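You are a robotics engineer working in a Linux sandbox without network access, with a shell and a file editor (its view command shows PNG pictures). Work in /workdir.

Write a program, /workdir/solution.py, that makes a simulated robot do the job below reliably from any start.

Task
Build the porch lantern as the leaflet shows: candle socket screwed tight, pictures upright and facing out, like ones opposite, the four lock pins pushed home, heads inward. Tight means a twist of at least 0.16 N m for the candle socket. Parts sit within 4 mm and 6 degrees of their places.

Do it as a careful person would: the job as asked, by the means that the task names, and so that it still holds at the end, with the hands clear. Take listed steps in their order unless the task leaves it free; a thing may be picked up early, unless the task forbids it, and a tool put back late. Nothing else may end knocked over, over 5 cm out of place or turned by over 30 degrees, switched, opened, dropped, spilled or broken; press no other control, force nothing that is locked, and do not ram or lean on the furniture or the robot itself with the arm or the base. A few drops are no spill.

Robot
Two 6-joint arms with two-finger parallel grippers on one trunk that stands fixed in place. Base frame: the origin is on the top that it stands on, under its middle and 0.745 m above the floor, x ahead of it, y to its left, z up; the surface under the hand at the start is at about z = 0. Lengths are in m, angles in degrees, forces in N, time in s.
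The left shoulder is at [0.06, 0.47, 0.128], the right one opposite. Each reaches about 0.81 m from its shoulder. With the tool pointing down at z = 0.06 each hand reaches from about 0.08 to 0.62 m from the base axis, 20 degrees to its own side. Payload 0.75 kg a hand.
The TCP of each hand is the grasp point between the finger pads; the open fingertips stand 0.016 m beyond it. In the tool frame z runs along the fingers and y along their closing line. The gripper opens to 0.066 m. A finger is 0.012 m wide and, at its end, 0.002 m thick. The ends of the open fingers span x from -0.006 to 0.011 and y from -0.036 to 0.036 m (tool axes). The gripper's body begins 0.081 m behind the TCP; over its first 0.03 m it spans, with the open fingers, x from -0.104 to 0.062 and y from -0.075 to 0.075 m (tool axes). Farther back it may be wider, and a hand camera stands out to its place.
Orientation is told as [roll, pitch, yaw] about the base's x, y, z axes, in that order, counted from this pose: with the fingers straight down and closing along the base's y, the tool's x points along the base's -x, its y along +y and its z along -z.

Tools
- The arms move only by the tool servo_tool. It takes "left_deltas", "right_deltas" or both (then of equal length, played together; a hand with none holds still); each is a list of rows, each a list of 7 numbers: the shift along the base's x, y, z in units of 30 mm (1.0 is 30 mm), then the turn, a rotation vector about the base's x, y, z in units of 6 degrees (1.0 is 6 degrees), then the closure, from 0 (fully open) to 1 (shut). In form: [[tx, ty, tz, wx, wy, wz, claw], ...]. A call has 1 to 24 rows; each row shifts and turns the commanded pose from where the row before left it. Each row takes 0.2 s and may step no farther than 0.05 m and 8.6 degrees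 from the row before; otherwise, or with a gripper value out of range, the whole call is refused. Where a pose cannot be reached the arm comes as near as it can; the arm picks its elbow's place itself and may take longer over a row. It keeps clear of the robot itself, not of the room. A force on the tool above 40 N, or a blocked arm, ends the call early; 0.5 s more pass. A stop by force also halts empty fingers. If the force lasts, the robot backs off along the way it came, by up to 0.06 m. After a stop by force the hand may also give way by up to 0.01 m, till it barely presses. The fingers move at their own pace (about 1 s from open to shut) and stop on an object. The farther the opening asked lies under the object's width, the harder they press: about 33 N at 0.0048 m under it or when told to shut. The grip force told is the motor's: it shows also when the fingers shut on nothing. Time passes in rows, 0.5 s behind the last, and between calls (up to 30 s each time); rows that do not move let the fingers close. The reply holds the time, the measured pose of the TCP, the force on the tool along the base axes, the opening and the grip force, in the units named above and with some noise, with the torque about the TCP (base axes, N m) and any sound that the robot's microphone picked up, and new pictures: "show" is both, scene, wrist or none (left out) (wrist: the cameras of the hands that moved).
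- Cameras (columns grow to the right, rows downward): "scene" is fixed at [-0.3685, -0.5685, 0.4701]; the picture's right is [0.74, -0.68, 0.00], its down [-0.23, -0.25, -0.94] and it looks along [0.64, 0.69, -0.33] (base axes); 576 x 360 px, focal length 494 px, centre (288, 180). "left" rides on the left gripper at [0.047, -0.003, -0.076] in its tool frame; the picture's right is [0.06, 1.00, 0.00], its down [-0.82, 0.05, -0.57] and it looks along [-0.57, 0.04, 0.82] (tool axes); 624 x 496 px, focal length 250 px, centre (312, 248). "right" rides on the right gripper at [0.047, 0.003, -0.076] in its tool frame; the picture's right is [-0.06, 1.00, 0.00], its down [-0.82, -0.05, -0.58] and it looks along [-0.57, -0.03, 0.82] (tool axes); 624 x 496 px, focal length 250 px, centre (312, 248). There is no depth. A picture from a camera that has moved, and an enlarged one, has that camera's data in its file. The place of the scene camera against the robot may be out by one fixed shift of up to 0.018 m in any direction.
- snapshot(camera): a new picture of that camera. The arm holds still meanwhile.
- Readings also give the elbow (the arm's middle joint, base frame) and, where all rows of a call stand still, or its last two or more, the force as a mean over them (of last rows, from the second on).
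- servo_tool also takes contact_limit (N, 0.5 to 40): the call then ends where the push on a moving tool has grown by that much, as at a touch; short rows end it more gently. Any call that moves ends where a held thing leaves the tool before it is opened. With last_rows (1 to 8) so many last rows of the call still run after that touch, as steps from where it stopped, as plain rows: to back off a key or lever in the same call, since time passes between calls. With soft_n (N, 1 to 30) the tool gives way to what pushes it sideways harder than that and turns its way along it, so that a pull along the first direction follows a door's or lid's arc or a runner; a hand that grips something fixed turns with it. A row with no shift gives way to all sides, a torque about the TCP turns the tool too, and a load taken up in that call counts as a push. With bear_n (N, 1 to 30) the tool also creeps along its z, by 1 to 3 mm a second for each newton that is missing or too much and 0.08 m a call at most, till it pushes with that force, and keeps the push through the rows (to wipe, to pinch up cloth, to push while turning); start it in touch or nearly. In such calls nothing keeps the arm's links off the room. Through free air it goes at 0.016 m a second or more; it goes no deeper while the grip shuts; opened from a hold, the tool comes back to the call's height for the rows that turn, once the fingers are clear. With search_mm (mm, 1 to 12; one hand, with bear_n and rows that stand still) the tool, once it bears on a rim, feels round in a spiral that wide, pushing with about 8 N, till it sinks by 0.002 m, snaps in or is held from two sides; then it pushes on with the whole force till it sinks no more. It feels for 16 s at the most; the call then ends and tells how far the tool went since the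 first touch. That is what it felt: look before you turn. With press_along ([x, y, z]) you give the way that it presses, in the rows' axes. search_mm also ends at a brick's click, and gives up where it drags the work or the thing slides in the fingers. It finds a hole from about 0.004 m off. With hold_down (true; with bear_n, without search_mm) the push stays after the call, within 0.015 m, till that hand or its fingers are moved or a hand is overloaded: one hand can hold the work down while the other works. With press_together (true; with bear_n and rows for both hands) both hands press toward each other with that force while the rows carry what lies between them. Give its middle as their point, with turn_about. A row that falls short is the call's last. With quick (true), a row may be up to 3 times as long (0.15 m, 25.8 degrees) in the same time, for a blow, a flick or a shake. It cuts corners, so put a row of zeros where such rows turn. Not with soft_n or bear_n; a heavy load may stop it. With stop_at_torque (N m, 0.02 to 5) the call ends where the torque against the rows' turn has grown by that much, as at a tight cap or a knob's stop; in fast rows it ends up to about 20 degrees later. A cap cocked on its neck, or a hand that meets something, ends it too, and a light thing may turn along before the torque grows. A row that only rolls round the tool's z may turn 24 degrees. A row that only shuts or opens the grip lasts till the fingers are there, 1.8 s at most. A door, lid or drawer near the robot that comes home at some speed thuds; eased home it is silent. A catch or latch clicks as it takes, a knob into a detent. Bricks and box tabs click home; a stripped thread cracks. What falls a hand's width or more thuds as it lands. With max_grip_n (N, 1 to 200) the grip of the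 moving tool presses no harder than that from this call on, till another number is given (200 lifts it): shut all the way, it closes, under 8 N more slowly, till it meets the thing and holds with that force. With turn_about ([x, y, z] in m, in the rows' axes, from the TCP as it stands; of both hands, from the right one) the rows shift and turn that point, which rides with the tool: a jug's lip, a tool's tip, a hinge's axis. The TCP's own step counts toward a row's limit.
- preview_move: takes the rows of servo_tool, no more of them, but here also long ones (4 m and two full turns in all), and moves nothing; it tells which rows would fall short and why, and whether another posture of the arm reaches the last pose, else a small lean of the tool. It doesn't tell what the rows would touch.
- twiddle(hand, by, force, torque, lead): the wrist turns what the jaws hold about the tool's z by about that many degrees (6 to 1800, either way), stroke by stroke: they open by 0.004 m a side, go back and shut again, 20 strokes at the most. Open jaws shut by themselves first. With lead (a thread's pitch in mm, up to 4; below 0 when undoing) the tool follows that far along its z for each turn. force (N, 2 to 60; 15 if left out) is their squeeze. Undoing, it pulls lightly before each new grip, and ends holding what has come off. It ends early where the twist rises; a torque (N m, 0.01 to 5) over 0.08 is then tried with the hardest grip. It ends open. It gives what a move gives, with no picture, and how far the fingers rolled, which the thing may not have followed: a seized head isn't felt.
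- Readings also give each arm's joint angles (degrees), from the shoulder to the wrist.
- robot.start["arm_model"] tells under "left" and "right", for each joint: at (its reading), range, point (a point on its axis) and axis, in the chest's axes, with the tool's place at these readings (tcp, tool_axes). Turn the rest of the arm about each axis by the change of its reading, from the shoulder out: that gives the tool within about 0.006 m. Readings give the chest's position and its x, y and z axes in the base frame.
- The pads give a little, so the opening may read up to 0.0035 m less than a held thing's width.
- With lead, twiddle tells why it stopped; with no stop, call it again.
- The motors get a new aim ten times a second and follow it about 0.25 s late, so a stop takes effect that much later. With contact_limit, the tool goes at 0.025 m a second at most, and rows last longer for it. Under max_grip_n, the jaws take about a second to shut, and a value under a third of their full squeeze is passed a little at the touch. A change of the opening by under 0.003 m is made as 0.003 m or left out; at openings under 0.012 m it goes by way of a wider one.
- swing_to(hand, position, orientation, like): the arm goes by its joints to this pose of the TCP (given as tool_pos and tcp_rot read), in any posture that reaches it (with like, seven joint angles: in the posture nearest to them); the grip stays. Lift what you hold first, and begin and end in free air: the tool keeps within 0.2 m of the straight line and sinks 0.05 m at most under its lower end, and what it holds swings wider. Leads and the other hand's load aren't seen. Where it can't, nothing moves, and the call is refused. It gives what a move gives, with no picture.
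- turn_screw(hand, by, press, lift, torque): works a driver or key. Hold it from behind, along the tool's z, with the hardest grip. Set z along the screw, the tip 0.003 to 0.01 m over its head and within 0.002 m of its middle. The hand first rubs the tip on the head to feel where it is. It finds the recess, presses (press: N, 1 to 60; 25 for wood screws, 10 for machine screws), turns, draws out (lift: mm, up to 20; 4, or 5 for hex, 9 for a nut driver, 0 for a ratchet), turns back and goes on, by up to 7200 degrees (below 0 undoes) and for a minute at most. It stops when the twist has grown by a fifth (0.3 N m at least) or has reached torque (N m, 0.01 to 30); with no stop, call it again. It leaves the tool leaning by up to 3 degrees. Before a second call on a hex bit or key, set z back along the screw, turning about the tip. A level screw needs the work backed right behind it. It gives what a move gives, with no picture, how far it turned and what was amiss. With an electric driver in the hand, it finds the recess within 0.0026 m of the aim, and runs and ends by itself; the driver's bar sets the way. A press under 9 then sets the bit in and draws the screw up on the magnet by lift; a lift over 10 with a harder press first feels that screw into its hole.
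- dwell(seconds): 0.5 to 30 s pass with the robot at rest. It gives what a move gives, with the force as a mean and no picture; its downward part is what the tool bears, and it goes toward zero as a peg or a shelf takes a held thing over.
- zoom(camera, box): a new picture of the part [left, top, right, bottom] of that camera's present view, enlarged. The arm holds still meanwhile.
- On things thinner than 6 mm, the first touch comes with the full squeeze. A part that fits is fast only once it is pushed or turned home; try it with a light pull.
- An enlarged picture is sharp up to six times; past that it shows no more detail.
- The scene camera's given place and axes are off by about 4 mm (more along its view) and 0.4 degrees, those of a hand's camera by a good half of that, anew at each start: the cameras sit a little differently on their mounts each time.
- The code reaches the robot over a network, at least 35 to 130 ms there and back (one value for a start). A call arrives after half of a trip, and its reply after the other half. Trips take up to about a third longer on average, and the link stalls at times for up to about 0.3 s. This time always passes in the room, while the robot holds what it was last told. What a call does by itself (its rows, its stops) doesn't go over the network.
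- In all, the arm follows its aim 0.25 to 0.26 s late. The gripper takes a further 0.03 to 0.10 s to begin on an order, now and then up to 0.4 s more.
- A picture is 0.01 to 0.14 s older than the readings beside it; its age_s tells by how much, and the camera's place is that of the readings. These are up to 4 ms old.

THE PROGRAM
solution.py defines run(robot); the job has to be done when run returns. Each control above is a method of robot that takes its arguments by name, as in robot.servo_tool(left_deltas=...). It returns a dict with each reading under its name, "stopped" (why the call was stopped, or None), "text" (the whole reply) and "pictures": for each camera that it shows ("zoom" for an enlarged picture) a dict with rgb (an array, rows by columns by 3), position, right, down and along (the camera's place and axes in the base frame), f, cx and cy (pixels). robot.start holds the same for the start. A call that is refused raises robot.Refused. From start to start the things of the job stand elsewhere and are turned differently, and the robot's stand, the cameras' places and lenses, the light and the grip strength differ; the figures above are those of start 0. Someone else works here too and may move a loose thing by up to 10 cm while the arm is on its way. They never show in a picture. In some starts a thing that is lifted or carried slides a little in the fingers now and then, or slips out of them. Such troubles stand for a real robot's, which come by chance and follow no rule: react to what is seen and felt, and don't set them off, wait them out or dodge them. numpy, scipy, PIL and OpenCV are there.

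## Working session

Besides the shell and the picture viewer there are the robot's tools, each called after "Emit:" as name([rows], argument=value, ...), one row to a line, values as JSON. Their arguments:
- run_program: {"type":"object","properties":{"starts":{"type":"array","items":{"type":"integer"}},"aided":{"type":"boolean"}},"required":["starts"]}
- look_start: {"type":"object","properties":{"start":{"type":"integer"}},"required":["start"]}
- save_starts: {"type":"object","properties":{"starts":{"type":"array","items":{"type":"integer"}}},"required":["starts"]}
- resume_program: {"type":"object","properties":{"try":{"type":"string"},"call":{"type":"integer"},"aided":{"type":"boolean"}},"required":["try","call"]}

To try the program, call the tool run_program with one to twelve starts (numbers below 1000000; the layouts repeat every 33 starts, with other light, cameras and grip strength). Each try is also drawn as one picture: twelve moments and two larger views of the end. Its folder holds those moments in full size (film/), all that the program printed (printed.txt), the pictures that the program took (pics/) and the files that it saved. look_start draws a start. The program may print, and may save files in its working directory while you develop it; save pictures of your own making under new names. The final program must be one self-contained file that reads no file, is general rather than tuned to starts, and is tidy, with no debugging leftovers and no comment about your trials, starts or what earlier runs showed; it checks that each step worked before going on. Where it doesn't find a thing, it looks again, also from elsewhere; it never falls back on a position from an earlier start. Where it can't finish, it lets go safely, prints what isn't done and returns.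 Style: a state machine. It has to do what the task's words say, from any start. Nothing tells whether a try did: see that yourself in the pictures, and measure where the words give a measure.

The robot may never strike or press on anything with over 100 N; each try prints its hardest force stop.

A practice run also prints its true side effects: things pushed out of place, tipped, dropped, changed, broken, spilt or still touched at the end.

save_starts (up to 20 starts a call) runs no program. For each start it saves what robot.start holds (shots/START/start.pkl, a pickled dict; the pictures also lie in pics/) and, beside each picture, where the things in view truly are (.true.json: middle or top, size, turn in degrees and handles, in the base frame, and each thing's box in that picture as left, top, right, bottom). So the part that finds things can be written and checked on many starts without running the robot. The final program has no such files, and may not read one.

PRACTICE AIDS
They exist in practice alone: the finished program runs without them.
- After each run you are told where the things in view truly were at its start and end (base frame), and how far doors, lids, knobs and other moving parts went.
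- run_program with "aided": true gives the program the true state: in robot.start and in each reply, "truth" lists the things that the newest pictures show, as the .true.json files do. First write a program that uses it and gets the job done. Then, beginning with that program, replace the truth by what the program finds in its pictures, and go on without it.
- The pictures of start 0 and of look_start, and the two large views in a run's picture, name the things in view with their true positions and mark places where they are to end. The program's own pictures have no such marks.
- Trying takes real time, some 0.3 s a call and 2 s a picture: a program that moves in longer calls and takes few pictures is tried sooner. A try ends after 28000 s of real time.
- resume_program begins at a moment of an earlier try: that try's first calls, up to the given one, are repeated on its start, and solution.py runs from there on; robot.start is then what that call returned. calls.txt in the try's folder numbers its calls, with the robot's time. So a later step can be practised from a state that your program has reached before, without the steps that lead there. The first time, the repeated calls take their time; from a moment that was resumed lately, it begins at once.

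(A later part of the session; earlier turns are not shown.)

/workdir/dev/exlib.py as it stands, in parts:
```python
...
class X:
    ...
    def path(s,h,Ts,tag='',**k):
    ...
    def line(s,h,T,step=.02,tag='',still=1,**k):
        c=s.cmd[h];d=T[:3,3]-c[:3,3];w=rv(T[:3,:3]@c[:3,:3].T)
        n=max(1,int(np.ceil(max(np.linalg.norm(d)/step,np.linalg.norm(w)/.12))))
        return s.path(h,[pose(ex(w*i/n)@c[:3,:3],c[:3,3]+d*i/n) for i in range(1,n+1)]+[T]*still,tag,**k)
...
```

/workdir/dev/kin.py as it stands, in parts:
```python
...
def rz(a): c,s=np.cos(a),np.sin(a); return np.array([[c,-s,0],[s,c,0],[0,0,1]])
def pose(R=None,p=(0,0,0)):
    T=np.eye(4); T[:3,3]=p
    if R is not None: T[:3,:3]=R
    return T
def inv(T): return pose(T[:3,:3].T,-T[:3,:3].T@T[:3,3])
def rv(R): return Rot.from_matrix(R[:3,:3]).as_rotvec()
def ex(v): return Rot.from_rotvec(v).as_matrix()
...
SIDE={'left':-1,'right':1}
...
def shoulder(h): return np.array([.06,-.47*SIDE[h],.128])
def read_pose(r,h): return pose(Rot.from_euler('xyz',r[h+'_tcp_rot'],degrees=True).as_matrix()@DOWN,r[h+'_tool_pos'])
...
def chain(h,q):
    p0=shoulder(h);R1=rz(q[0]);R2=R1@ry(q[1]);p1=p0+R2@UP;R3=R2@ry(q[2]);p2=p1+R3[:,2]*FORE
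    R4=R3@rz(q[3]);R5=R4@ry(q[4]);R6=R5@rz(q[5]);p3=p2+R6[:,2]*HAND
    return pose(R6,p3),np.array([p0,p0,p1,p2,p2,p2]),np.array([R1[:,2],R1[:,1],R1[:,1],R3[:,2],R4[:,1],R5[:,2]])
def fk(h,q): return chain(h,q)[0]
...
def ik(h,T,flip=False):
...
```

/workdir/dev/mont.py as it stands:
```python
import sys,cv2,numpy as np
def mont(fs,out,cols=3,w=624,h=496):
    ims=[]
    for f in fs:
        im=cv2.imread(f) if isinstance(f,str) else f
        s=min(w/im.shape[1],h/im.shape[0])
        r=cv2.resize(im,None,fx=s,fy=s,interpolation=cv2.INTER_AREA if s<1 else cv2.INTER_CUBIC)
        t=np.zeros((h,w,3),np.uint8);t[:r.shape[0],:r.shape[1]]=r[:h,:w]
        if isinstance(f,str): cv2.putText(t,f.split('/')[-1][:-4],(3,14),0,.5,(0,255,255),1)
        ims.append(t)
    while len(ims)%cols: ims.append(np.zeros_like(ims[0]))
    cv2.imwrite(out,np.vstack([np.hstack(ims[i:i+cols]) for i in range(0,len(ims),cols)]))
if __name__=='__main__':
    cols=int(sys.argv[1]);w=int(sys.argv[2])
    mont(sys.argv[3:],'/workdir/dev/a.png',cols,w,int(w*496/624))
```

Emit:
run_program(starts=[0])

```text
start 0: the program ran to its end; ended at 119 s after 75 calls; force stops 0; side effects: none; picture: runs/006_start0/film.png
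truly, at the start (base frame, m): lantern base middle [0.323, 0.031, 0.021], turned -172.0 degrees; battery candle middle [0.212, 0.184, 0.037], turned -67.0 degrees; grooved post middle [0.375, 0.288, 0.105], turned -97.0 degrees; grooved post middle [0.439, 0.279, 0.105], turned -7.0 degrees; lock pin middle [0.278, 0.213, 0.008], turned -67.0 degrees; grooved post middle [0.367, 0.223, 0.105], turned -97.0 degrees; lock pin middle [0.135, -0.042, 0.008], turned -109.0 degrees; grooved post middle [0.431, 0.215, 0.105], turned -7.0 degrees; lock pin middle [0.498, 0.079, 0.008], turned -117.0 degrees; maple panel middle [0.253, -0.234, 0.078], turned -73.0 degrees; pine panel middle [0.288, -0.223, 0.078], turned -73.0 degrees; maple panel middle [0.379, -0.196, 0.078], turned -73.0 degrees; pine panel middle [0.33, -0.211, 0.078], turned -73.0 degrees; lantern frame middle [0.376, 0.449, 0.022], turned 135.0 degrees; candle socket middle [0.563, -0.222, 0.015], turned 157.0 degrees; panel holder middle [0.313, -0.216, 0.013], turned -73.0 degrees
truly, at the end (base frame, m): lantern base middle [0.323, 0.031, 0.021], turned -172.0 degrees; battery candle middle [0.212, 0.184, 0.037], turned -67.0 degrees; grooved post middle [0.375, 0.288, 0.105], turned -97.0 degrees; grooved post middle [0.439, 0.279, 0.105], turned -7.0 degrees; lock pin middle [0.278, 0.213, 0.008], turned -67.0 degrees; grooved post middle [0.367, 0.223, 0.105], turned -97.0 degrees; lock pin middle [0.135, -0.042, 0.008], turned -109.0 degrees; grooved post middle [0.431, 0.215, 0.105], turned -7.0 degrees; lock pin middle [0.498, 0.079, 0.008], turned -117.0 degrees; maple panel middle [0.253, -0.234, 0.078], turned -73.0 degrees; pine panel middle [0.288, -0.223, 0.078], turned -73.0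 degrees; maple panel middle [0.379, -0.196, 0.078], turned -73.0 degrees; pine panel middle [0.33, -0.211, 0.078], turned -73.0 degrees; lantern frame middle [0.376, 0.449, 0.022], turned 135.0 degrees; candle socket middle [0.563, -0.222, 0.015], turned 157.0 degrees; panel holder middle [0.313, -0.216, 0.013], turned -73.0 degrees
 -60 15 0 [ 2.5819  0.9712 -4.8852] [ 0.64  0.97 -0.6  -0.59  0.82  0.4 ]
left -60 15 60 [-0.2181  2.0712 -3.8852] [ 0.44  0.97 -0.9  -0.79  1.82  0.3 ]
left -60 15 -60 [ 0.8819 -0.0288 -7.1852] [-0.06  0.77  0.2   0.31 -0.08  0.  ]
left -60 15 120 [-0.8181  2.1712  0.0148] [ 0.14  1.17 -1.9  -0.19  2.92 -0.2 ]
left -60 15 160 [0.1819 1.2712 0.0148] [-0.26  1.17 -1.9   0.81  2.62 -0.8 ]
left -60 15 -120 [ 0.1819  1.5712 -5.8852] [-0.36  0.77 -0.1   1.11  0.72 -0.8 ]
left -60 35 0 [-0.6424 -1.3464 -2.2304] [ 0.32  0.82 -0.68 -1.51  0.94  1.29]
left -60 60 0 [-0.3975 -1.1     0.8   ] [ 0.94  0.11 -0.37  9.8   0.2  -9.48]
left -30 45 0 [1.727  5.7604 1.1208] [ 0.59 -1.12  0.97 -0.48 -0.47  1.  ]
left 0 45 0 [0.9792 3.3    0.8208] [-0.08 -0.53  1.01  0.65 -0.22  0.39]
left 0 45 60 [-1.8208  2.6    -1.8792] [-0.08 -0.53  0.91 -0.35 -0.52  0.49]
left -90 30 0 [ 0.6    -1.3    -4.5051] [ 0.48  1.5  -1.16 -0.84  1.75  0.28]
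left -120 25 0 [-1.888   1.6804 -0.1877] [ 0.36  0.71 -0.93 -0.93  1.94 -0.46]
left -60 15 0 [ 1.6819 -0.2288 -5.7852] [ 0.74  1.17 -0.6  -1.49  0.72  1.1 ]
left -60 5 0 [-0.7991  5.9329 -2.0673] [ 0.62 -0.74  1.72 -0.91 -0.38  0.21]
left -60 15 0 [ 0.8819 -0.0288 -7.3852] [ 0.44  1.07 -0.2  -0.89  0.42  0.4 ]
right 60 15 0 [ 1.5819 -3.8712  0.5148] [-0.82  0.   -0.1   1.04  0.78 -0.94]
right 60 15 60 [ 0.0819 -0.3712 -1.6852] [ 0.08  0.1   0.2  -0.36 -0.12  0.16]
right 60 15 -60 [-1.3181 -0.7712  0.5148] [-0.32  1.2  -2.2   1.14  2.78 -0.44]
right 60 15 120 [-0.4181 -1.2712 -6.1852] [ 0.48  0.9  -0.4  -1.26  1.08  0.46]
right 60 15 -160 [ 0.3819 -0.6712  1.0148] [ 0.28  1.6  -3.   -0.76  3.28  0.36]
right 60 15 -120 [-2.3181 -0.7712  1.8148] [ 0.28  1.7  -3.4  -0.16  3.88 -0.54]
right 60 35 0 [ 0.1576 -1.1536 -3.9304] [-0.67  0.58 -0.27  2.08  0.78 -2.52]
right 60 50 0 [-0.0956 -0.1172 -1.3575] [-0.61  0.36 -0.5   7.06  0.68 -7.22]
right 30 45 0 [-0.773  -2.7604  1.0208] [-0.15 -0.67  0.52  0.65 -0.48 -1.32]
right 0 45 0 [ 0.1792 -4.6     1.9208] [ 0.17 -1.17  1.9  -0.56 -0.72 -0.52]
right 0 45 60 [-0.2208 -2.9     1.6208] [ 0.27  0.03  0.   -0.66  0.98 -0.52]
right 90 30 0 [-1.2    -0.4    -4.0051] [-0.27  1.23 -1.21  0.35  2.17  0.06]
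right 120 25 0 [-1.988  -3.5804  0.3123] [-0.25  0.67 -1.17  0.44  2.17  0.48]
right 60 15 0 [ 1.2819  1.7288 -8.7852] [-0.52  1.8  -1.3   1.24  1.28 -1.04]
right 60 5 0 [-0.7991  0.6671  1.4327] [-0.13  0.92 -1.92  0.71  1.49 -0.1 ]
right 60 15 0 [ 0.9819  0.7288 -8.7852] [-0.52  1.6  -1.    1.14  1.08 -0.54]
```

```bash
cd /workdir; head -3 runs/006_start0/printed.txt; ls runs/006_start0; python3 dev/mont.py 6 312 $(ls runs/006_start0/pics/*.png | grep -v 000_ | head -18)
```

```text
# Notes (d
left -60 15 0 [ 2.5819  0.9712 -4.8852] [ 0.64  0.97 -0.6  -0.59  0.82  0.4 ]
left -60 15 60 [-0.2181  2.0712 -3.8852] [ 0.44  0.97 -0.9  -0.79  1.82  0.3 ]
calls.txt
film
film.png
log.pkl
pics
printed.txt
solution.py
```

View /workdir/dev/a.png

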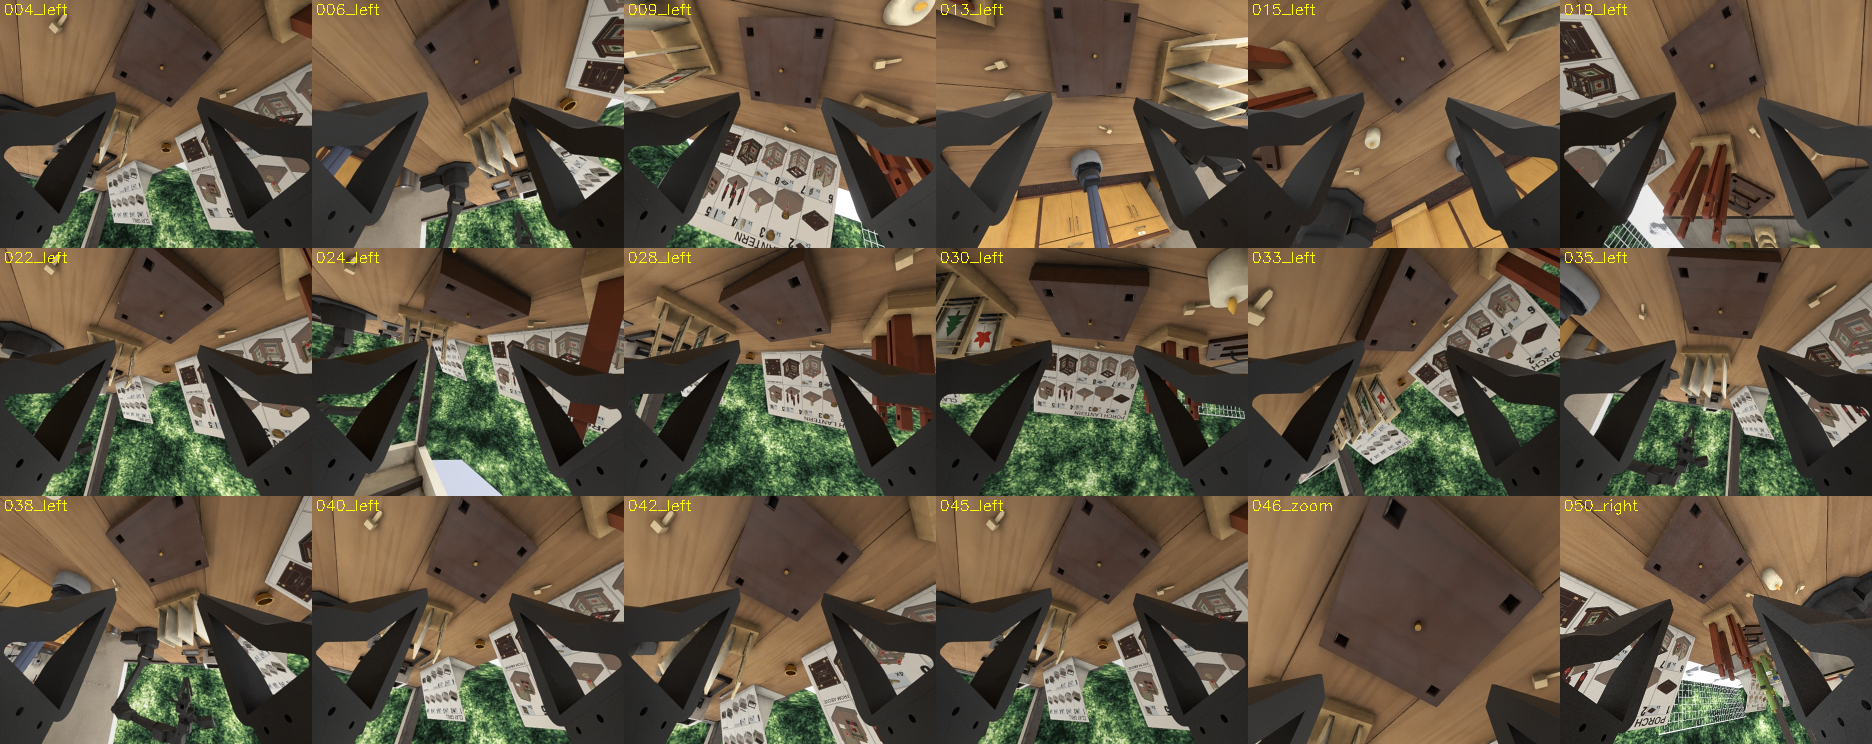

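```bash
cd /workdir; cat > dev/rect.py <<'E'
import sys,json,cv2,numpy as np
im=cv2.imread('runs/004_start0/pics/009_zoom.png');j=json.load(open('runs/004_start0/pics/009_zoom.json'));print(j)
src=np.float32([[62,20],[513,18.5],[538,462],[206,458]]);dst=np.float32([[0,0],[160,0],[160,160],[0,160]])*6+20
H=cv2.getPerspectiveTransform(src,dst);o=cv2.warpPerspective(im,H,(1000,1000),flags=cv2.INTER_CUBIC)
o=np.clip(o*2.0,0,255).astype(np.uint8)
for m in range(0,161,10):
    cv2.line(o,(20+m*6,0),(20+m*6,12),(0,255,255));cv2.line(o,(0,20+m*6),(12,20+m*6),(0,255,255))
cv2.imwrite('dev/a.png',o)
E
python3 dev/rect.py
```

```text
{'position': [0.2736, 0.1492, 0.3474], 'right': [-0.0561, 0.9984, 0.0138], 'down': [0.8219, 0.0383, 0.5684], 'along': [0.5668, 0.0432, -0.8227], 'f': 690.3, 'cx': 606.8, 'cy': 628.3, 'age_s': 0.13}
```

View /workdir/dev/a.png

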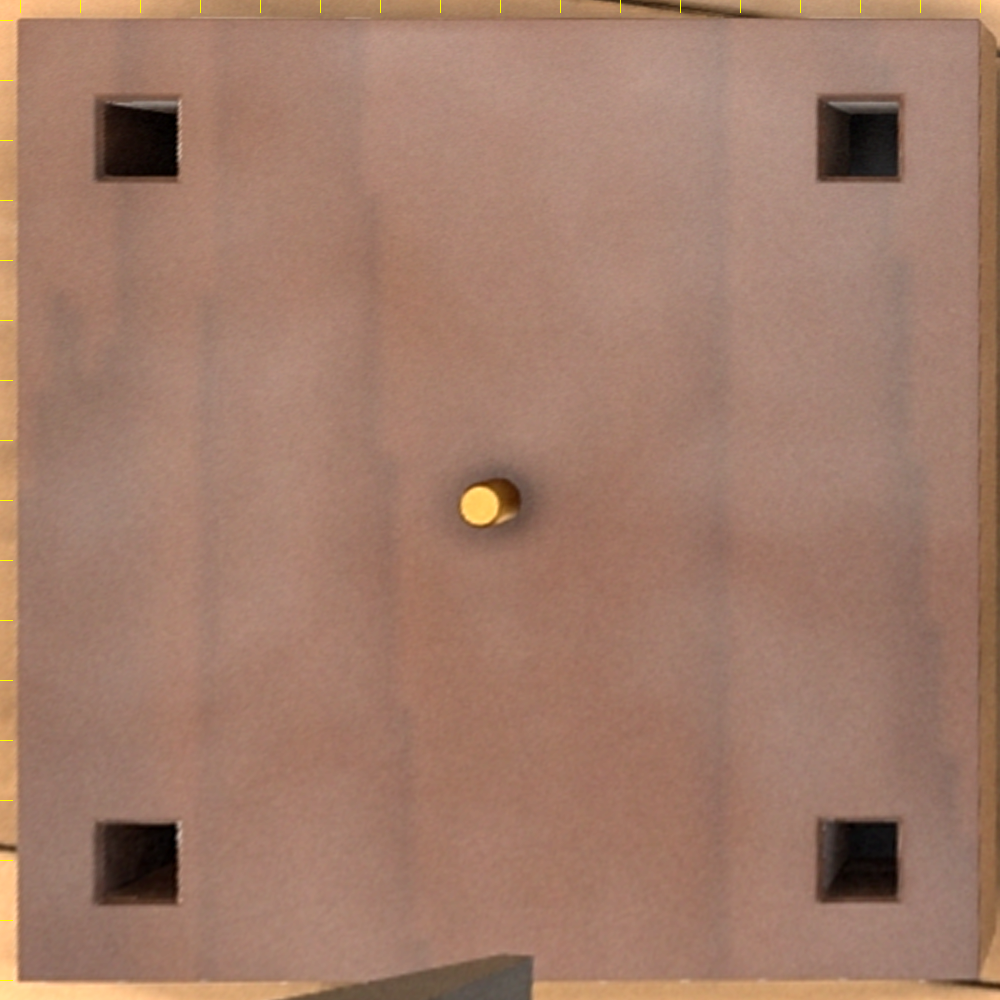

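```bash
cd /workdir; cat > dev/vis0.py <<'E'
import numpy as np,cv2,json,pickle,glob
from kin import *
np.set_printoptions(precision=4,suppress=True,linewidth=200)
def loadpic(path):
    j=json.load(open(path[:-4]+'.json'));j['rgb']=cv2.imread(path)[:,:,::-1].copy();return j
def campose(p):
    R=np.array([p['right'],p['down'],p['along']]).T;u,_,v=np.linalg.svd(R);return pose(u@v,p['position'])
def proj(p,C,X):
    Y=(X-C[:3,3])@C[:3,:3];return Y[...,:2]/Y[...,2:]*p['f']+[p['cx']-.5,p['cy']-.5]
def loop(pts): return [(pts[i],pts[(i+1)%len(pts)]) for i in range(len(pts))]
def rect(cx,cy,a,b,z): return loop([(cx-a,cy-b,z),(cx+a,cy-b,z),(cx+a,cy+b,z),(cx-a,cy+b,z)])
def boxe(lo,hi):
    c=(np.array(lo)+hi)/2;h=(np.array(hi)-lo)/2
    return rect(c[0],c[1],h[0],h[1],lo[2])+rect(c[0],c[1],h[0],h[1],hi[2])+[((x,y,lo[2]),(x,y,hi[2])) for x in(lo[0],hi[0]) for y in(lo[1],hi[1])]
def draw(p,C,T,edges,im=None,s=2,col=(0,255,0),gain=1.):
    if im is None: im=np.clip(cv2.resize(p['rgb'][:,:,::-1],None,fx=s,fy=s,interpolation=cv2.INTER_CUBIC)*gain,0,255).astype(np.uint8)
    E=np.array(edges,float)@T[:3,:3].T+T[:3,3]
    for e in (proj(p,C,E)+.5)*s-.5: cv2.line(im,tuple((e[0]*16).astype(int)),tuple((e[1]*16).astype(int)),col,1,cv2.LINE_AA,4)
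    return im
E
cat > dev/b1.py <<'E'
import sys; sys.path.insert(0,'dev')
from vis0 import *
from mont import mont
E=rect(0,0,.08,.08,.032)+sum([rect(x,y,.0072,.0072,.032) for x in(-.06,.06) for y in(-.06,.06)],[])
B=pose(rz(np.radians(8)),[.323,.031,0])
ims=[]
for f in sorted(glob.glob('runs/006_start0/pics/*.png'))[3::3][:12]:
    p=loadpic(f);ims.append(draw(p,campose(p),B,E,s=1)[:260])
mont(ims,'dev/a.png',3,624,260)
E
python3 dev/b1.py
```

```text
(no output)
```

View /workdir/dev/a.png

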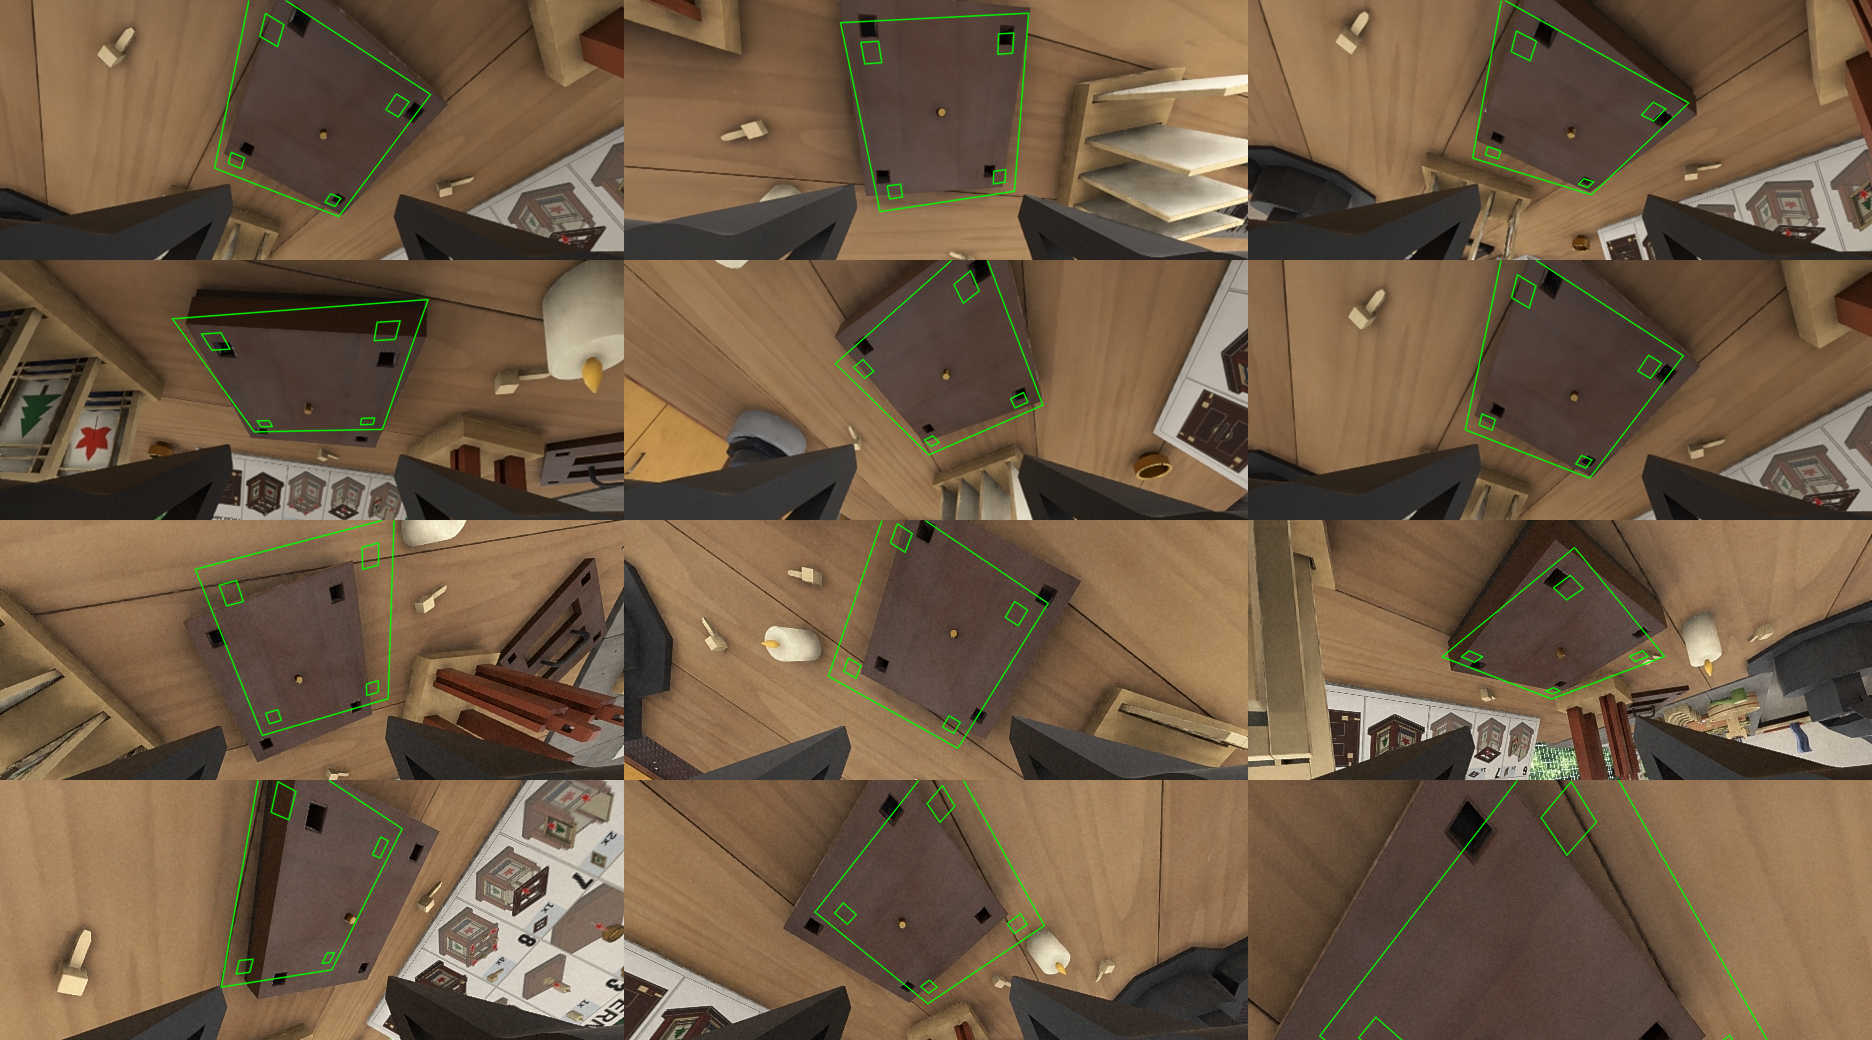

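```bash
cd /workdir; cat > dev/fit0.py <<'E'
from vis0 import *
from scipy.optimize import least_squares
def feat(rgb,s=.7):
    L=np.log(cv2.GaussianBlur(rgb.astype(np.float32),(0,0),s)+14)
    return np.dstack([L.mean(2),1.5*(L[...,0]-L[...,1]),1.5*(L[...,0]+L[...,1])/2-1.5*L[...,2]])
def planes(V):
    from scipy.spatial import ConvexHull
    return np.unique(ConvexHull(np.array(V,float)).equations.round(7),axis=0)
def boxv(lo,hi): return [(x,y,z) for x in(lo[0],hi[0]) for y in(lo[1],hi[1]) for z in(lo[2],hi[2])]
def hidden(X,eye,solids,eps=3e-4):
    h=np.zeros(len(X),bool);D=eye-X
    for P in solids:
        a=X@P[:,:3].T+P[:,3]+eps*.3;b=D@P[:,:3].T
        with np.errstate(all='ignore'): t=-a/b
        lo=np.where(b<0,t,0).max(1).clip(0);hi=np.where(b>0,t,1).min(1)
        h|=(hi-lo)*np.linalg.norm(D,axis=1)>eps
    return h
def samples(p,C,T,edges,solids,step=4):
    E=np.array(edges,float);M=inv(T)@C;uv=proj(p,M,E);n=np.clip((np.linalg.norm(uv[:,1]-uv[:,0],axis=1)/step).astype(int),1,40)
    i=np.repeat(np.arange(len(E)),n);t=np.concatenate([(np.arange(k)+1)/(k+1) for k in n])
    X=E[i,0]+(E[i,1]-E[i,0])*t[:,None];u=proj(p,M,X);d=(uv[:,1]-uv[:,0])[i];d/=np.linalg.norm(d,axis=1)[:,None]
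    H,W=p['rgb'].shape[:2]
    ok=~hidden(X,M[:3,3],solids)&(u>3).all(1)&(u[:,0]<W-4)&(u[:,1]<H-4)
    return X[ok],u[ok],np.c_[-d[ok,1],d[ok,0]],i[ok]
def search(F,u,n,R):
    s=np.arange(-R-1,R+1.01,.5);t=np.c_[n[:,1],-n[:,0]];P=0
    for k in(-1,0,1):
        q=(u[:,None]+n[:,None]*s[None,:,None]+t[:,None]*k).astype(np.float32)
        P=P+cv2.remap(F,q[...,0],q[...,1],cv2.INTER_CUBIC,borderMode=cv2.BORDER_REPLICATE)/3
    g=np.linalg.norm(P[:,2:]-P[:,:-2],axis=2);s=s[1:-1]
    pk=(g[:,1:-1]>g[:,:-2])&(g[:,1:-1]>=g[:,2:])
    sc=np.where(pk,np.minimum(g[:,1:-1],.25)*np.exp(-(s[1:-1]/R)**2),0);k=sc.argmax(1)+1;r=np.arange(len(u))
    a,b,c=g[r,k-1],g[r,k],g[r,k+1];off=s[k]+.25*(a-c)/(a-2*b+c-1e-9)
    return off,np.where(sc.max(1)>0,np.clip((b-.03)/.08,0,1),0)
def dT(T,x): return pose(ex(x[3:])@T[:3,:3],T[:3,3]+x[:3])
def refine(p,F,C,T,edges,solids,Rs=(10,6,4,3,2,2),sig=(.02,.1)):
    C0=C
    for R in Rs:
        X,u,n,ii=samples(p,C,T,edges,solids);off,w=search(F,u,n,R);X=X@T[:3,:3].T+T[:3,3];tg=u+n*off[:,None]
        def f(x):
            c=dT(C,x);return np.r_[w*((proj(p,c,X)-tg)*n).sum(1),(c[:3,3]-C0[:3,3])/sig[0],rv(c[:3,:3]@C0[:3,:3].T)/sig[1]]
        s=least_squares(f,np.zeros(6),loss='cauchy',f_scale=R/5,x_scale=.01,max_nfev=8);C=dT(C,s.x)
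    r=f(s.x*0)[:-6]
    return C,float((w*(np.abs(r)<.7*w)).mean())
def coarse(p,F,C,T,edges,solids,R=45,K=4):
    gx=cv2.Sobel(F,-1,1,0)/4;gy=cv2.Sobel(F,-1,0,1)/4
    m=np.sqrt((gx**2+gy**2).sum(2));ang=.5*np.arctan2(2*(gx*gy).sum(2),(gx**2-gy**2).sum(2))
    maps=[cv2.copyMakeBorder(cv2.GaussianBlur(cv2.dilate((np.minimum(m,.3)*np.cos(ang-k*np.pi/12)**16).astype(np.float32),np.ones((3,3))),(0,0),1.5),R,R,R,R,0) for k in range(12)]
    out=[]
    for roll in(-6,-3,0,3,6):
        ax=T[:3,3]-C[:3,3];C1=dT(C,np.r_[0,0,0,ax/np.linalg.norm(ax)*np.radians(roll)])
        X,u,n,ii=samples(p,C1,T,edges,solids);b=np.round(np.arctan2(n[:,1],n[:,0])/np.pi*12).astype(int)%12
        S=sum(maps[k][y:y+2*R+1,x:x+2*R+1] for k,(x,y) in zip(b,u.round().astype(int)))/len(u)
        for y,x in np.argwhere(S==cv2.dilate(S,np.ones((9,9)))):
            c=u.mean(0)-[p['cx'],p['cy']];a=np.r_[c,p['f']];bb=np.r_[c+[x-R,y-R],p['f']]
            out.append((S[y,x],pose(C1[:3,:3]@ex(np.cross(bb,a)/np.linalg.norm(a)/np.linalg.norm(bb)),C1[:3,3])))
    return [c for s,c in sorted(out,key=lambda o:-o[0])[:K]]
E
cat > dev/b1.py <<'E'
import sys; sys.path.insert(0,'dev')
from fit0 import *
from mont import mont
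E=rect(0,0,.08,.08,.032)+sum([rect(x,y,.0066,.0066,.0315) for x in(-.06,.06) for y in(-.06,.06)],[])+[((x,y,.008),(x,y,.032)) for x in(-.08,.08) for y in(-.08,.08)]
S=[planes(boxv((-.08,-.08,0),(.08,.08,.031)))]
B=pose(rz(np.radians(8)),[.323,.031,0])
log=pickle.load(open('runs/006_start0/log.pkl','rb'))
ims=[];D=[]
for i,l in enumerate(log):
    if l['tag']!='base': continue
    h=l['args']['camera'];p=loadpic(f'runs/006_start0/pics/{i+1:03d}_{h}.png');F=feat(p['rgb']);C0=campose(p)
    C,sc=max([refine(p,F,c,B,E,S) for c in coarse(p,F,C0,B,E,S,K=6)],key=lambda o:o[1])
    T=read_pose(l['last'],h);Tt=C@inv(C0)@T
    print(h,log[i-1]['tag'].ljust(12),round(sc,2),((Tt[:3,3]-T[:3,3])*1e3).round(1),np.degrees(rv(Tt[:3,:3]@T[:3,:3].T)).round(1),np.degrees(ik(h,Tt)-ik(h,T)).round(1))
    D.append((h,T,Tt,l['cmd'][h],sc))
    ims.append(draw(p,C,B,E,s=1)[:220,140:500])
pickle.dump(D,open('dev/cal0.pkl','wb'))
mont(ims[::2],'dev/a.png',4,360,220)
E
time python3 dev/b1.py
```

```text
Traceback (most recent call last):
  File "/workdir/dev/b1.py", line 11, in <module>
    h=l['args']['camera'];p=loadpic(f'runs/006_start0/pics/{i+1:03d}_{h}.png');F=feat(p['rgb']);C0=campose(p)
                            ~~~~~~~^^^^^^^^^^^^^^^^^^^^^^^^^^^^^^^^^^^^^^^^^^^
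  File "/workdir/dev/vis0.py", line 5, in loadpic
    j=json.load(open(path[:-4]+'.json'));j['rgb']=cv2.imread(path)[:,:,::-1].copy();return j
                ~~~~^^^^^^^^^^^^^^^^^^^
FileNotFoundError: [Errno 2] No such file or directory: 'runs/006_start0/pics/003_left.json'

real	0m0.511s
user	0m0.575s
sys	0m0.073s
```

View /workdir/dev/a.png

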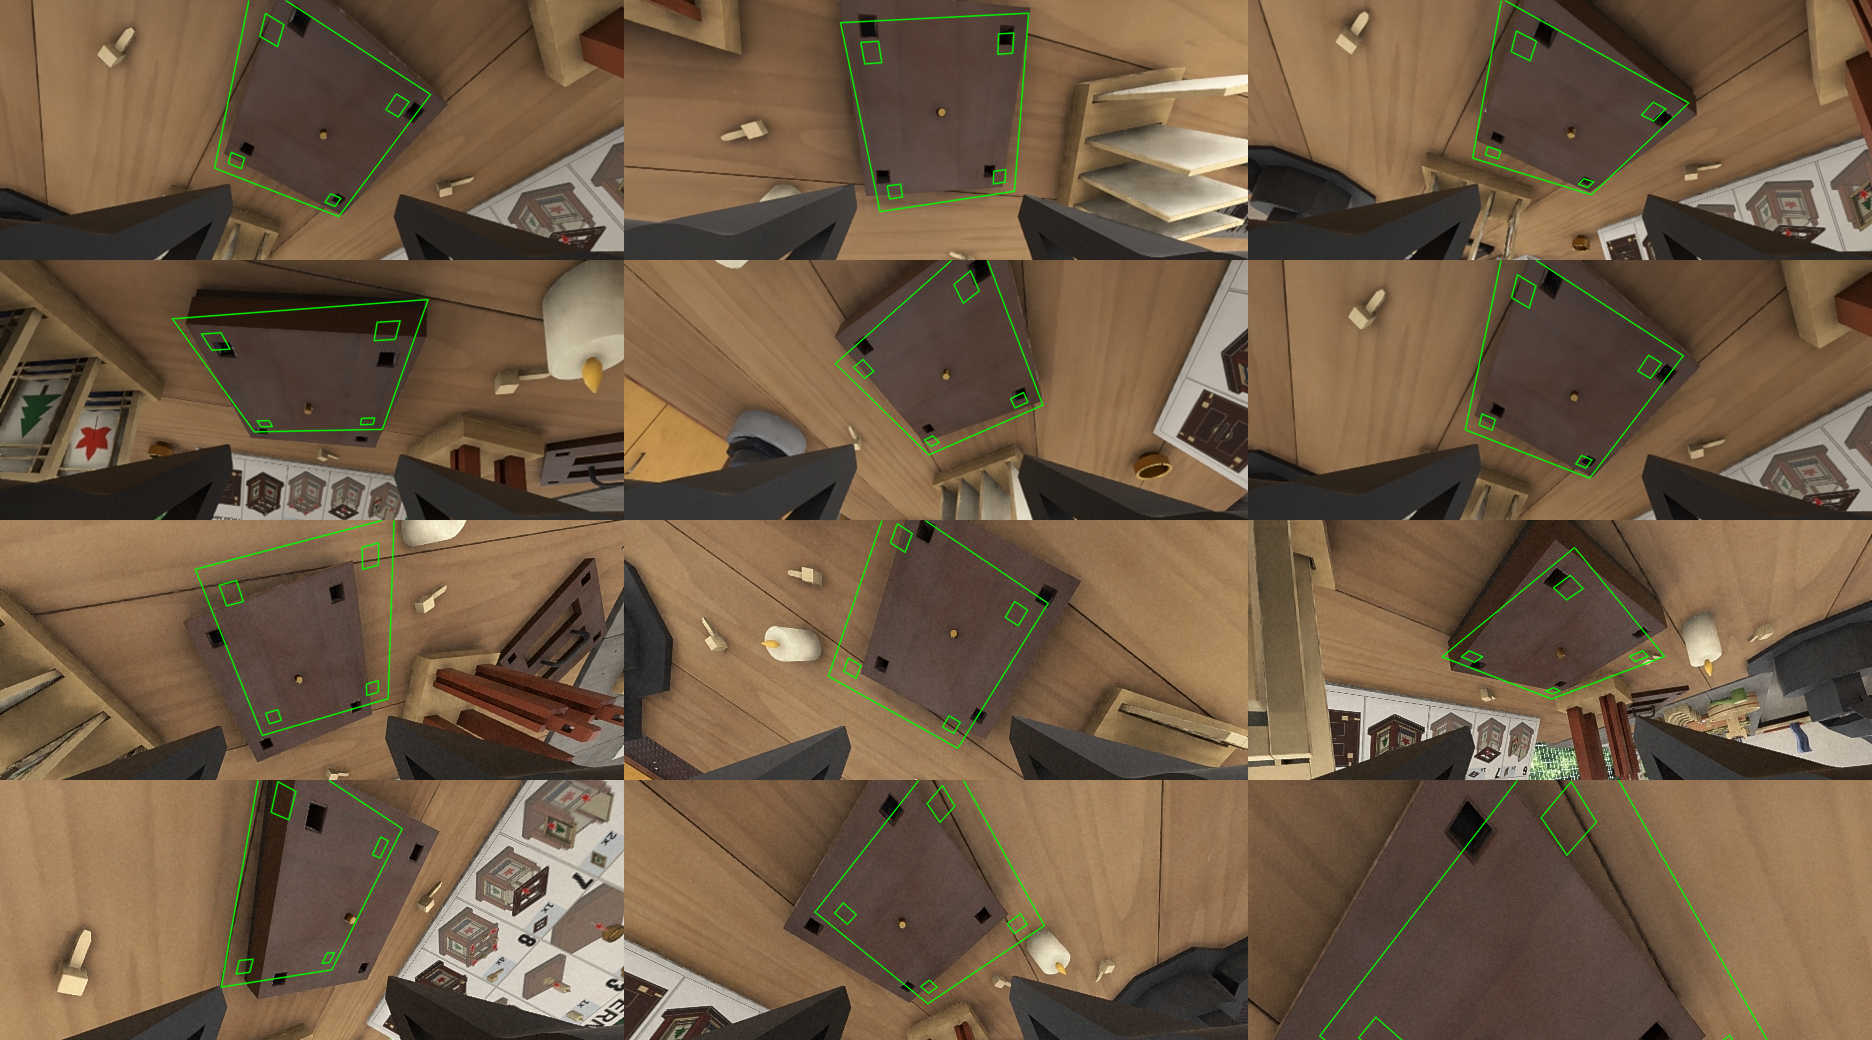

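```bash
cd /workdir; head -6 runs/006_start0/calls.txt; python3 - <<'E'
import re
s=open('dev/b1.py').read()
s=s.replace("ims=[];D=[]","ims=[];D=[];fs=sorted(glob.glob('runs/006_start0/pics/*.png'))[3:]").replace("    if l['tag']!='base': continue","    if not l['pics']: continue\n    fn=fs.pop(0)\n    if l['tag']!='base': continue").replace("f'runs/006_start0/pics/{i+1:03d}_{h}.png'","fn")
open('dev/b1.py','w').write(s)
E
time python3 dev/b1.py
```

```text
1 3.0 s servo_tool
2 5.5 s servo_tool
3 5.6 s snapshot
4 8.1 s servo_tool
5 8.2 s snapshot
6 12.1 s servo_tool
left -60 15 0     0.79 [-6.  -3.1  2.5] [-2.8  2.3  5. ] [ 0.1 -1.   1.2 -2.2 -1.5 -5. ]
left -60 15 60    0.8 [-7.1 -1.6  1.2] [-2.8  2.3  5.1] [ 0.1 -1.4  2.  -2.3 -1.9 -5. ]
left -60 15 -60   0.7 [-5.2 -2.1  1.9] [-3.   2.1  5. ] [ 0.2 -1.3  1.6 -2.  -2.  -4.9]
left -60 15 120   0.77 [-8.6  0.7  0.4] [-2.9  1.9  5.2] [-0.1 -2.1  3.1 -1.8 -2.6 -5.4]
left -60 15 160   0.67 [-6.4 -0.9  0.5] [-2.4  2.   5.1] [ 0.  -1.2  1.8 -1.8 -1.6 -5.2]
left -60 15 -120  0.66 [-6.1 -1.5  1.2] [-2.7  1.5  5. ] [-0.2 -1.4  1.9 -1.3 -2.1 -5.3]
left -60 35 0     0.78 [-5.  -2.8  4.3] [-3.2  3.3  5.5] [-0.7 -0.8  0.4 -0.3 -0.9 -7.4]
left -60 60 0     0.84 [-1.5  3.4  1.7] [-2.5  5.   4. ] [-0.5 -1.3  0.3 -3.2 -1.4 -4. ]
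left -30 45 0     0.82 [-6.4 -0.4 -0.6] [-4.1  3.8  4.1] [-0.4 -0.5  0.1 -2.  -0.4 -5.4]
left 0 45 0       0.88 [-6.8 -0.4 -2.2] [-4.4  2.2  3.8] [-0.2 -0.4 -0.  -2.1 -0.5 -5.2]
left 0 45 60      0.76 [-7.3 -2.5 -4. ] [-4.   2.2  4.3] [-0.2  0.4 -0.8 -2.3 -0.  -5.2]
left -90 30 0     0.82 [-3.1 -2.9  4.4] [-2.1  3.1  5.1] [ 0.2 -0.9  1.  -2.3 -1.2 -4.6]
left -120 25 0    0.82 [-7.6 -1.1  2.6] [-1.5  2.   5. ] [ 0.1 -2.5  3.9 -2.1 -3.  -4.1]
left -60 15 0     0.8 [-6.5 -3.   2.4] [-2.8  2.2  5. ] [-0.  -1.1  1.4 -2.1 -1.7 -5.1]
left -60 5 0      0.67 [-5.6 -3.7  1.4] [-2.3  1.7  5.2] [ 0.1 -0.9  1.3 -2.3 -1.7 -5. ]
left -60 15 0     0.75 [-5.9 -2.7  2.2] [-2.8  2.3  5. ] [ 0.1 -1.1  1.4 -2.2 -1.7 -5. ]
right 60 15 0      0.79 [-16.3   2.7   4.5] [ 4.9  4.7 -3.6] [-0.3 -3.   4.3  5.4 -3.6  3.7]
right 60 15 60     0.82 [-13.5   4.    6.3] [ 5.1  5.2 -3.5] [-0.8 -2.3  2.9  6.1 -2.9  3.3]
right 60 15 -60    0.86 [-9.5 -4.   5.5] [ 5.1  5.8 -3.4] [-2.  -3.4  4.8  7.  -3.3  2. ]
right 60 15 120    0.77 [-8.4  4.2  6. ] [ 5.3  5.3 -3.5] [-1.4 -1.8  2.1  6.5 -2.6  2.6]
right 60 15 -160   0.8 [-4.2  0.9  5.7] [ 4.8  5.6 -3.2] [-2.2 -1.6  1.9  6.8 -1.9  1.9]
right 60 15 -120   0.86 [-5.8 -7.7  2.2] [ 6.4  5.7 -3.2] [-2.8 -4.8  7.7  7.8 -5.9  0.9]
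right 60 35 0      0.94 [-7.5 -2.1  5.3] [ 5.5  6.1 -5.3] [-1.1 -2.1  2.3  6.4 -2.3  3. ]
right 60 50 0      0.88 [-0.2 -6.   4.9] [ 5.2  6.2 -6.2] [-0.7 -1.8  1.6  2.8 -1.5  6.8]
right 30 45 0      0.77 [-8.2 -7.2 -7.5] [ 3.4  7.4 -5.4] [-0.7 -1.1  0.8  6.6 -0.8  3.5]
right 0 45 0       0.52 [ -4.2   5.4 -16.1] [-0.4  6.2 -4.3] [-1.4  3.7 -6.   6.7  3.2 -0.5]
right 0 45 60      0.87 [ -4.7  -5.  -10.6] [ 3.3  6.9 -3.8] [-1.5 -1.2  1.   6.8 -1.6  2.8]
right 90 30 0      0.8 [-3.5 -1.3 12.5] [ 5.9  5.1 -4.9] [-2.2 -2.4  3.1  7.6 -2.1  0.9]
right 120 25 0     0.9 [-4.6 -5.2 11.8] [ 6.   4.6 -3.3] [-2.6 -4.   6.8  7.3 -3.9 -0.1]
right 60 15 0      0.81 [-15.4   2.    5.1] [ 4.9  4.9 -3.7] [-0.6 -3.   4.3  5.8 -3.5  3.5]
right 60 5 0       0.79 [-12.9  -0.3   5.1] [ 4.8  5.1 -3.3] [-1.2 -4.8  7.9  6.5 -5.2  2.8]
right 60 15 0      0.82 [-15.2   2.3   5.2] [ 4.8  4.9 -3.7] [-0.6 -2.8  4.   5.8 -3.3  3.5]
real	0m16.407s
user	0m16.267s
sys	0m0.288s
```

```bash
cd /workdir; cat > dev/c1.py <<'E'
import sys; sys.path.insert(0,'dev')
from fit0 import *
D=pickle.load(open('dev/cal0.pkl','rb'))
def grav(h,q):
    T,P,A=chain(h,q);w=P[3]
    ms=[(.8,(P[0]+P[2])/2),(.6,(P[2]+w)/2),(.8,w+T[:3,2]*.09)]
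    tau=np.zeros(6)
    for k,(m,c) in enumerate(ms):
        n=(2,4,6)[k];tau[:n]+=(np.cross(c-P[:n],[0,0,-9.8*m])*A[:n]).sum(1)
    return tau
for h in SIDE:
    d=[x for x in D if x[0]==h and x[4]>.6]
    for mode in('o','oc','ocb','ocbg','ocbh','ocbgh'):
        def f(x):
            r=[]
            for _,T,Tt,cmd,_ in d:
                q=ik(h,T);dq=x[:6].copy()
                if 'g' in mode: dq+=grav(h,q)*x[18:24]
                if 'h' in mode: dq+=np.clip((ik(h,cmd)-q)/.01,-1,1)*x[24:30]
                P=fk(h,q+dq)
                if 'c' in mode: P=P@pose(ex(x[9:12]),x[6:9])
                if 'b' in mode: P=dT(pose(None,shoulder(h)),x[12:18])@pose(None,-shoulder(h))@P
                Pb=inv(Tt)@np.r_[.323,.031,.03,1]
                r+=[*((P@Pb)[:3]-[.323,.031,.03])*1e3,*np.degrees(rv(P[:3,:3]@Tt[:3,:3].T))*2]
            return np.r_[r,x[:6]/.1,x[6:9]/.003,x[9:12]/.006,x[12:15]/.005,x[15:18]/.01,x[18:24]/.02,x[24:30]/.01]
        s=least_squares(f,np.zeros(30),x_scale=.01);r=s.fun[:-30].reshape(-1,6)
        print(h,mode,'rms',np.sqrt((r**2).mean(0)).round(2),'off',np.degrees(s.x[:6]).round(1),'cam',(s.x[6:9]*1e3).round(1),np.degrees(s.x[9:12]).round(1),'b',(s.x[12:15]*1e3).round(1),np.degrees(s.x[15:18]).round(1),'g',np.degrees(s.x[18:24]).round(2),'h',np.degrees(s.x[24:]).round(2))
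    print(r.round(1))
E
python3 dev/c1.py
```

```text
left o rms [1.26 1.26 1.38 1.03 0.67 0.44] off [-0.1 -0.4  0.3 -1.8 -0.7 -5.4] cam [0. 0. 0.] [0. 0. 0.] b [0. 0. 0.] [0. 0. 0.] g [0. 0. 0. 0. 0. 0.] h [0. 0. 0. 0. 0. 0.]
left oc rms [0.85 0.48 1.12 1.03 0.9  0.46] off [ 0.  -0.1  0.2 -1.9 -0.7 -5.2] cam [-0.  -1.4 -1.8] [ 0.1 -0.3 -0. ] b [0. 0. 0.] [0. 0. 0.] g [0. 0. 0. 0. 0. 0.] h [0. 0. 0. 0. 0. 0.]
left ocb rms [0.44 0.38 0.43 0.39 0.38 0.4 ] off [ 0.6 -0.  -0.5 -1.8 -0.7 -4.6] cam [-1.3 -1.1  0.1] [ 0.1 -0.  -0. ] b [-7.3  2.3 -2.4] [-0.2  0.2  0. ] g [0. 0. 0. 0. 0. 0.] h [0. 0. 0. 0. 0. 0.]
left ocbg rms [0.44 0.33 0.4  0.41 0.39 0.4 ] off [ 0.6 -0.4 -0.8 -1.8 -0.8 -4.6] cam [-1.3 -1.1 -0.2] [ 0.1 -0.  -0. ] b [-6.7  1.5 -2.5] [-0.1  0.2  0. ] g [ 0.    0.03  0.18 -0.01 -0.24  0.  ] h [0. 0. 0. 0. 0. 0.]
left ocbh rms [0.45 0.37 0.4  0.39 0.36 0.39] off [ 0.6 -0.  -0.5 -1.8 -0.7 -4.6] cam [-1.3 -1.   0.2] [ 0.1 -0.  -0. ] b [-7.3  2.6 -2.3] [-0.1  0.2  0. ] g [-0.  0.  0.  0.  0.  0.] h [-0.    0.01  0.05 -0.02  0.04  0.04]
left ocbgh rms [0.42 0.34 0.37 0.4  0.37 0.38] off [ 0.5 -0.4 -0.6 -1.8 -0.8 -4.6] cam [-1.3 -1.  -0.2] [ 0.1  0.  -0. ] b [-6.6  1.8 -2.5] [-0.1  0.2  0. ] g [ 0.    0.03  0.13 -0.02 -0.33 -0.  ] h [-0.02  0.02  0.07 -0.04  0.04  0.04]
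[[ 0.2  0.1 -0.7  0.2 -0.2  0.2]
 [-0.1 -0.1  0.2  0.5 -0.3  0. ]
 [ 0.3  0.1  0.2  0.4  0.1  0. ]
 [-0.  -0.4  0.1  0.7  0.5 -0.3]
 [-0.2  0.2  0.4 -0.3 -0.1 -0.2]
 [-0.1 -0.1  0.2 -0.2  0.9 -0. ]
 [-1.2 -1.  -0.1 -0.7  0.  -1.2]
 [ 0.2  0.1 -0.2 -0.3 -0.6  0.4]
 [-0.2 -0.2  0.1 -0.2 -0.1  0.1]
 [ 0.8  0.2 -0.3 -0.1 -0.1  0.1]
 [-0.2  0.4  0.3 -0.6 -0.  -0.5]
 [-0.2  0.4 -0.  -0.  -0.4  0.4]
 [ 0.7  0.3  0.8  0.6  0.6 -0.3]
 [ 0.3  0.2 -0.6  0.2  0.1  0.2]
 [-0.1  0.1 -0.1  0.1 -0.2  0.1]
 [ 0.  -0.3 -0.1  0.2 -0.1  0.1]]
right o rms [2.8  2.9  1.75 1.59 0.73 0.56] off [-1.1 -1.7  1.8  6.1 -1.8  3.2] cam [0. 0. 0.] [0. 0. 0.] b [0. 0. 0.] [0. 0. 0.] g [0. 0. 0. 0. 0. 0.] h [0. 0. 0. 0. 0. 0.]
right oc rms [1.06 1.34 1.82 1.35 0.79 0.33] off [-1.6 -1.1  1.1  6.5 -1.4  2.7] cam [ 4.1  3.4 -1.1] [ 0.1 -0.3  0. ] b [0. 0. 0.] [0. 0. 0.] g [0. 0. 0. 0. 0. 0.] h [0. 0. 0. 0. 0. 0.]
right ocb rms [0.3  0.53 0.54 0.75 0.66 0.32] off [-1.6  0.  -0.4  6.7 -1.3  2.6] cam [3.1 3.9 0.6] [ 0.2 -0.   0. ] b [-3.8 -8.1 -1.5] [ 0.3 -0.1 -0. ] g [0. 0. 0. 0. 0. 0.] h [0. 0. 0. 0. 0. 0.]
right ocbg rms [0.31 0.54 0.53 0.74 0.67 0.32] off [-1.6 -0.1 -0.   6.7 -1.3  2.6] cam [3.1 3.9 0.3] [ 0.2 -0.   0. ] b [-3.7 -7.9 -1.9] [ 0.2 -0.1 -0. ] g [-0.    0.01 -0.11 -0.11  0.03  0.  ] h [0. 0. 0. 0. 0. 0.]
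right ocbh rms [0.27 0.48 0.55 0.75 0.67 0.31] off [-1.6 -0.  -0.4  6.7 -1.3  2.5] cam [3.1 3.9 0.6] [ 0.1 -0.1  0. ] b [-3.8 -8.1 -1.2] [ 0.3 -0.2 -0. ] g [ 0. -0. -0. -0. -0.  0.] h [0.03 0.01 0.05 0.03 0.08 0.05]
right ocbgh rms [0.28 0.47 0.53 0.74 0.67 0.31] off [-1.6  0.  -0.3  6.7 -1.3  2.5] cam [3.1 3.9 0.4] [ 0.1 -0.   0. ] b [-3.9 -8.4 -1.2] [ 0.2 -0.1 -0. ] g [ 0.   -0.01 -0.06 -0.19  0.01 -0.  ] h [0.04 0.01 0.04 0.04 0.08 0.05]
[[ 0.2 -0.9  1.1  0.6  1.3  0.3]
 [ 0.3 -0.  -0.1 -0.3  0.9  0.1]
 [-0.1  0.7 -0.8  0.2 -0.8 -0. ]
 [ 0.5  0.  -0.1 -0.4  0.7  0.1]
 [-0.2 -0.2 -0.6  0.8  0.1  0. ]
 [ 0.1  0.2  1.  -2.4 -0.1 -0. ]
 [-0.1  0.3  0.2 -0.1 -0.2 -0.4]
 [-0.2  0.3  0.   0.4 -0.3 -0.2]
 [-0.1  0.1 -0.5  0.3 -0.9 -0.1]
 [-0.   0.5 -0.7  0.  -0.4 -0.2]
 [-0.4  0.  -0.4 -0.3 -0.5 -0.7]
 [-0.6  0.4  0.2 -0.7 -0.7 -0.1]
 [ 0.2 -0.8  0.3  0.4  0.9  0.2]
 [ 0.4  0.4  0.1  0.1 -0.3  0.7]
 [ 0.2 -0.7  0.2  0.6  0.8  0.2]]
```

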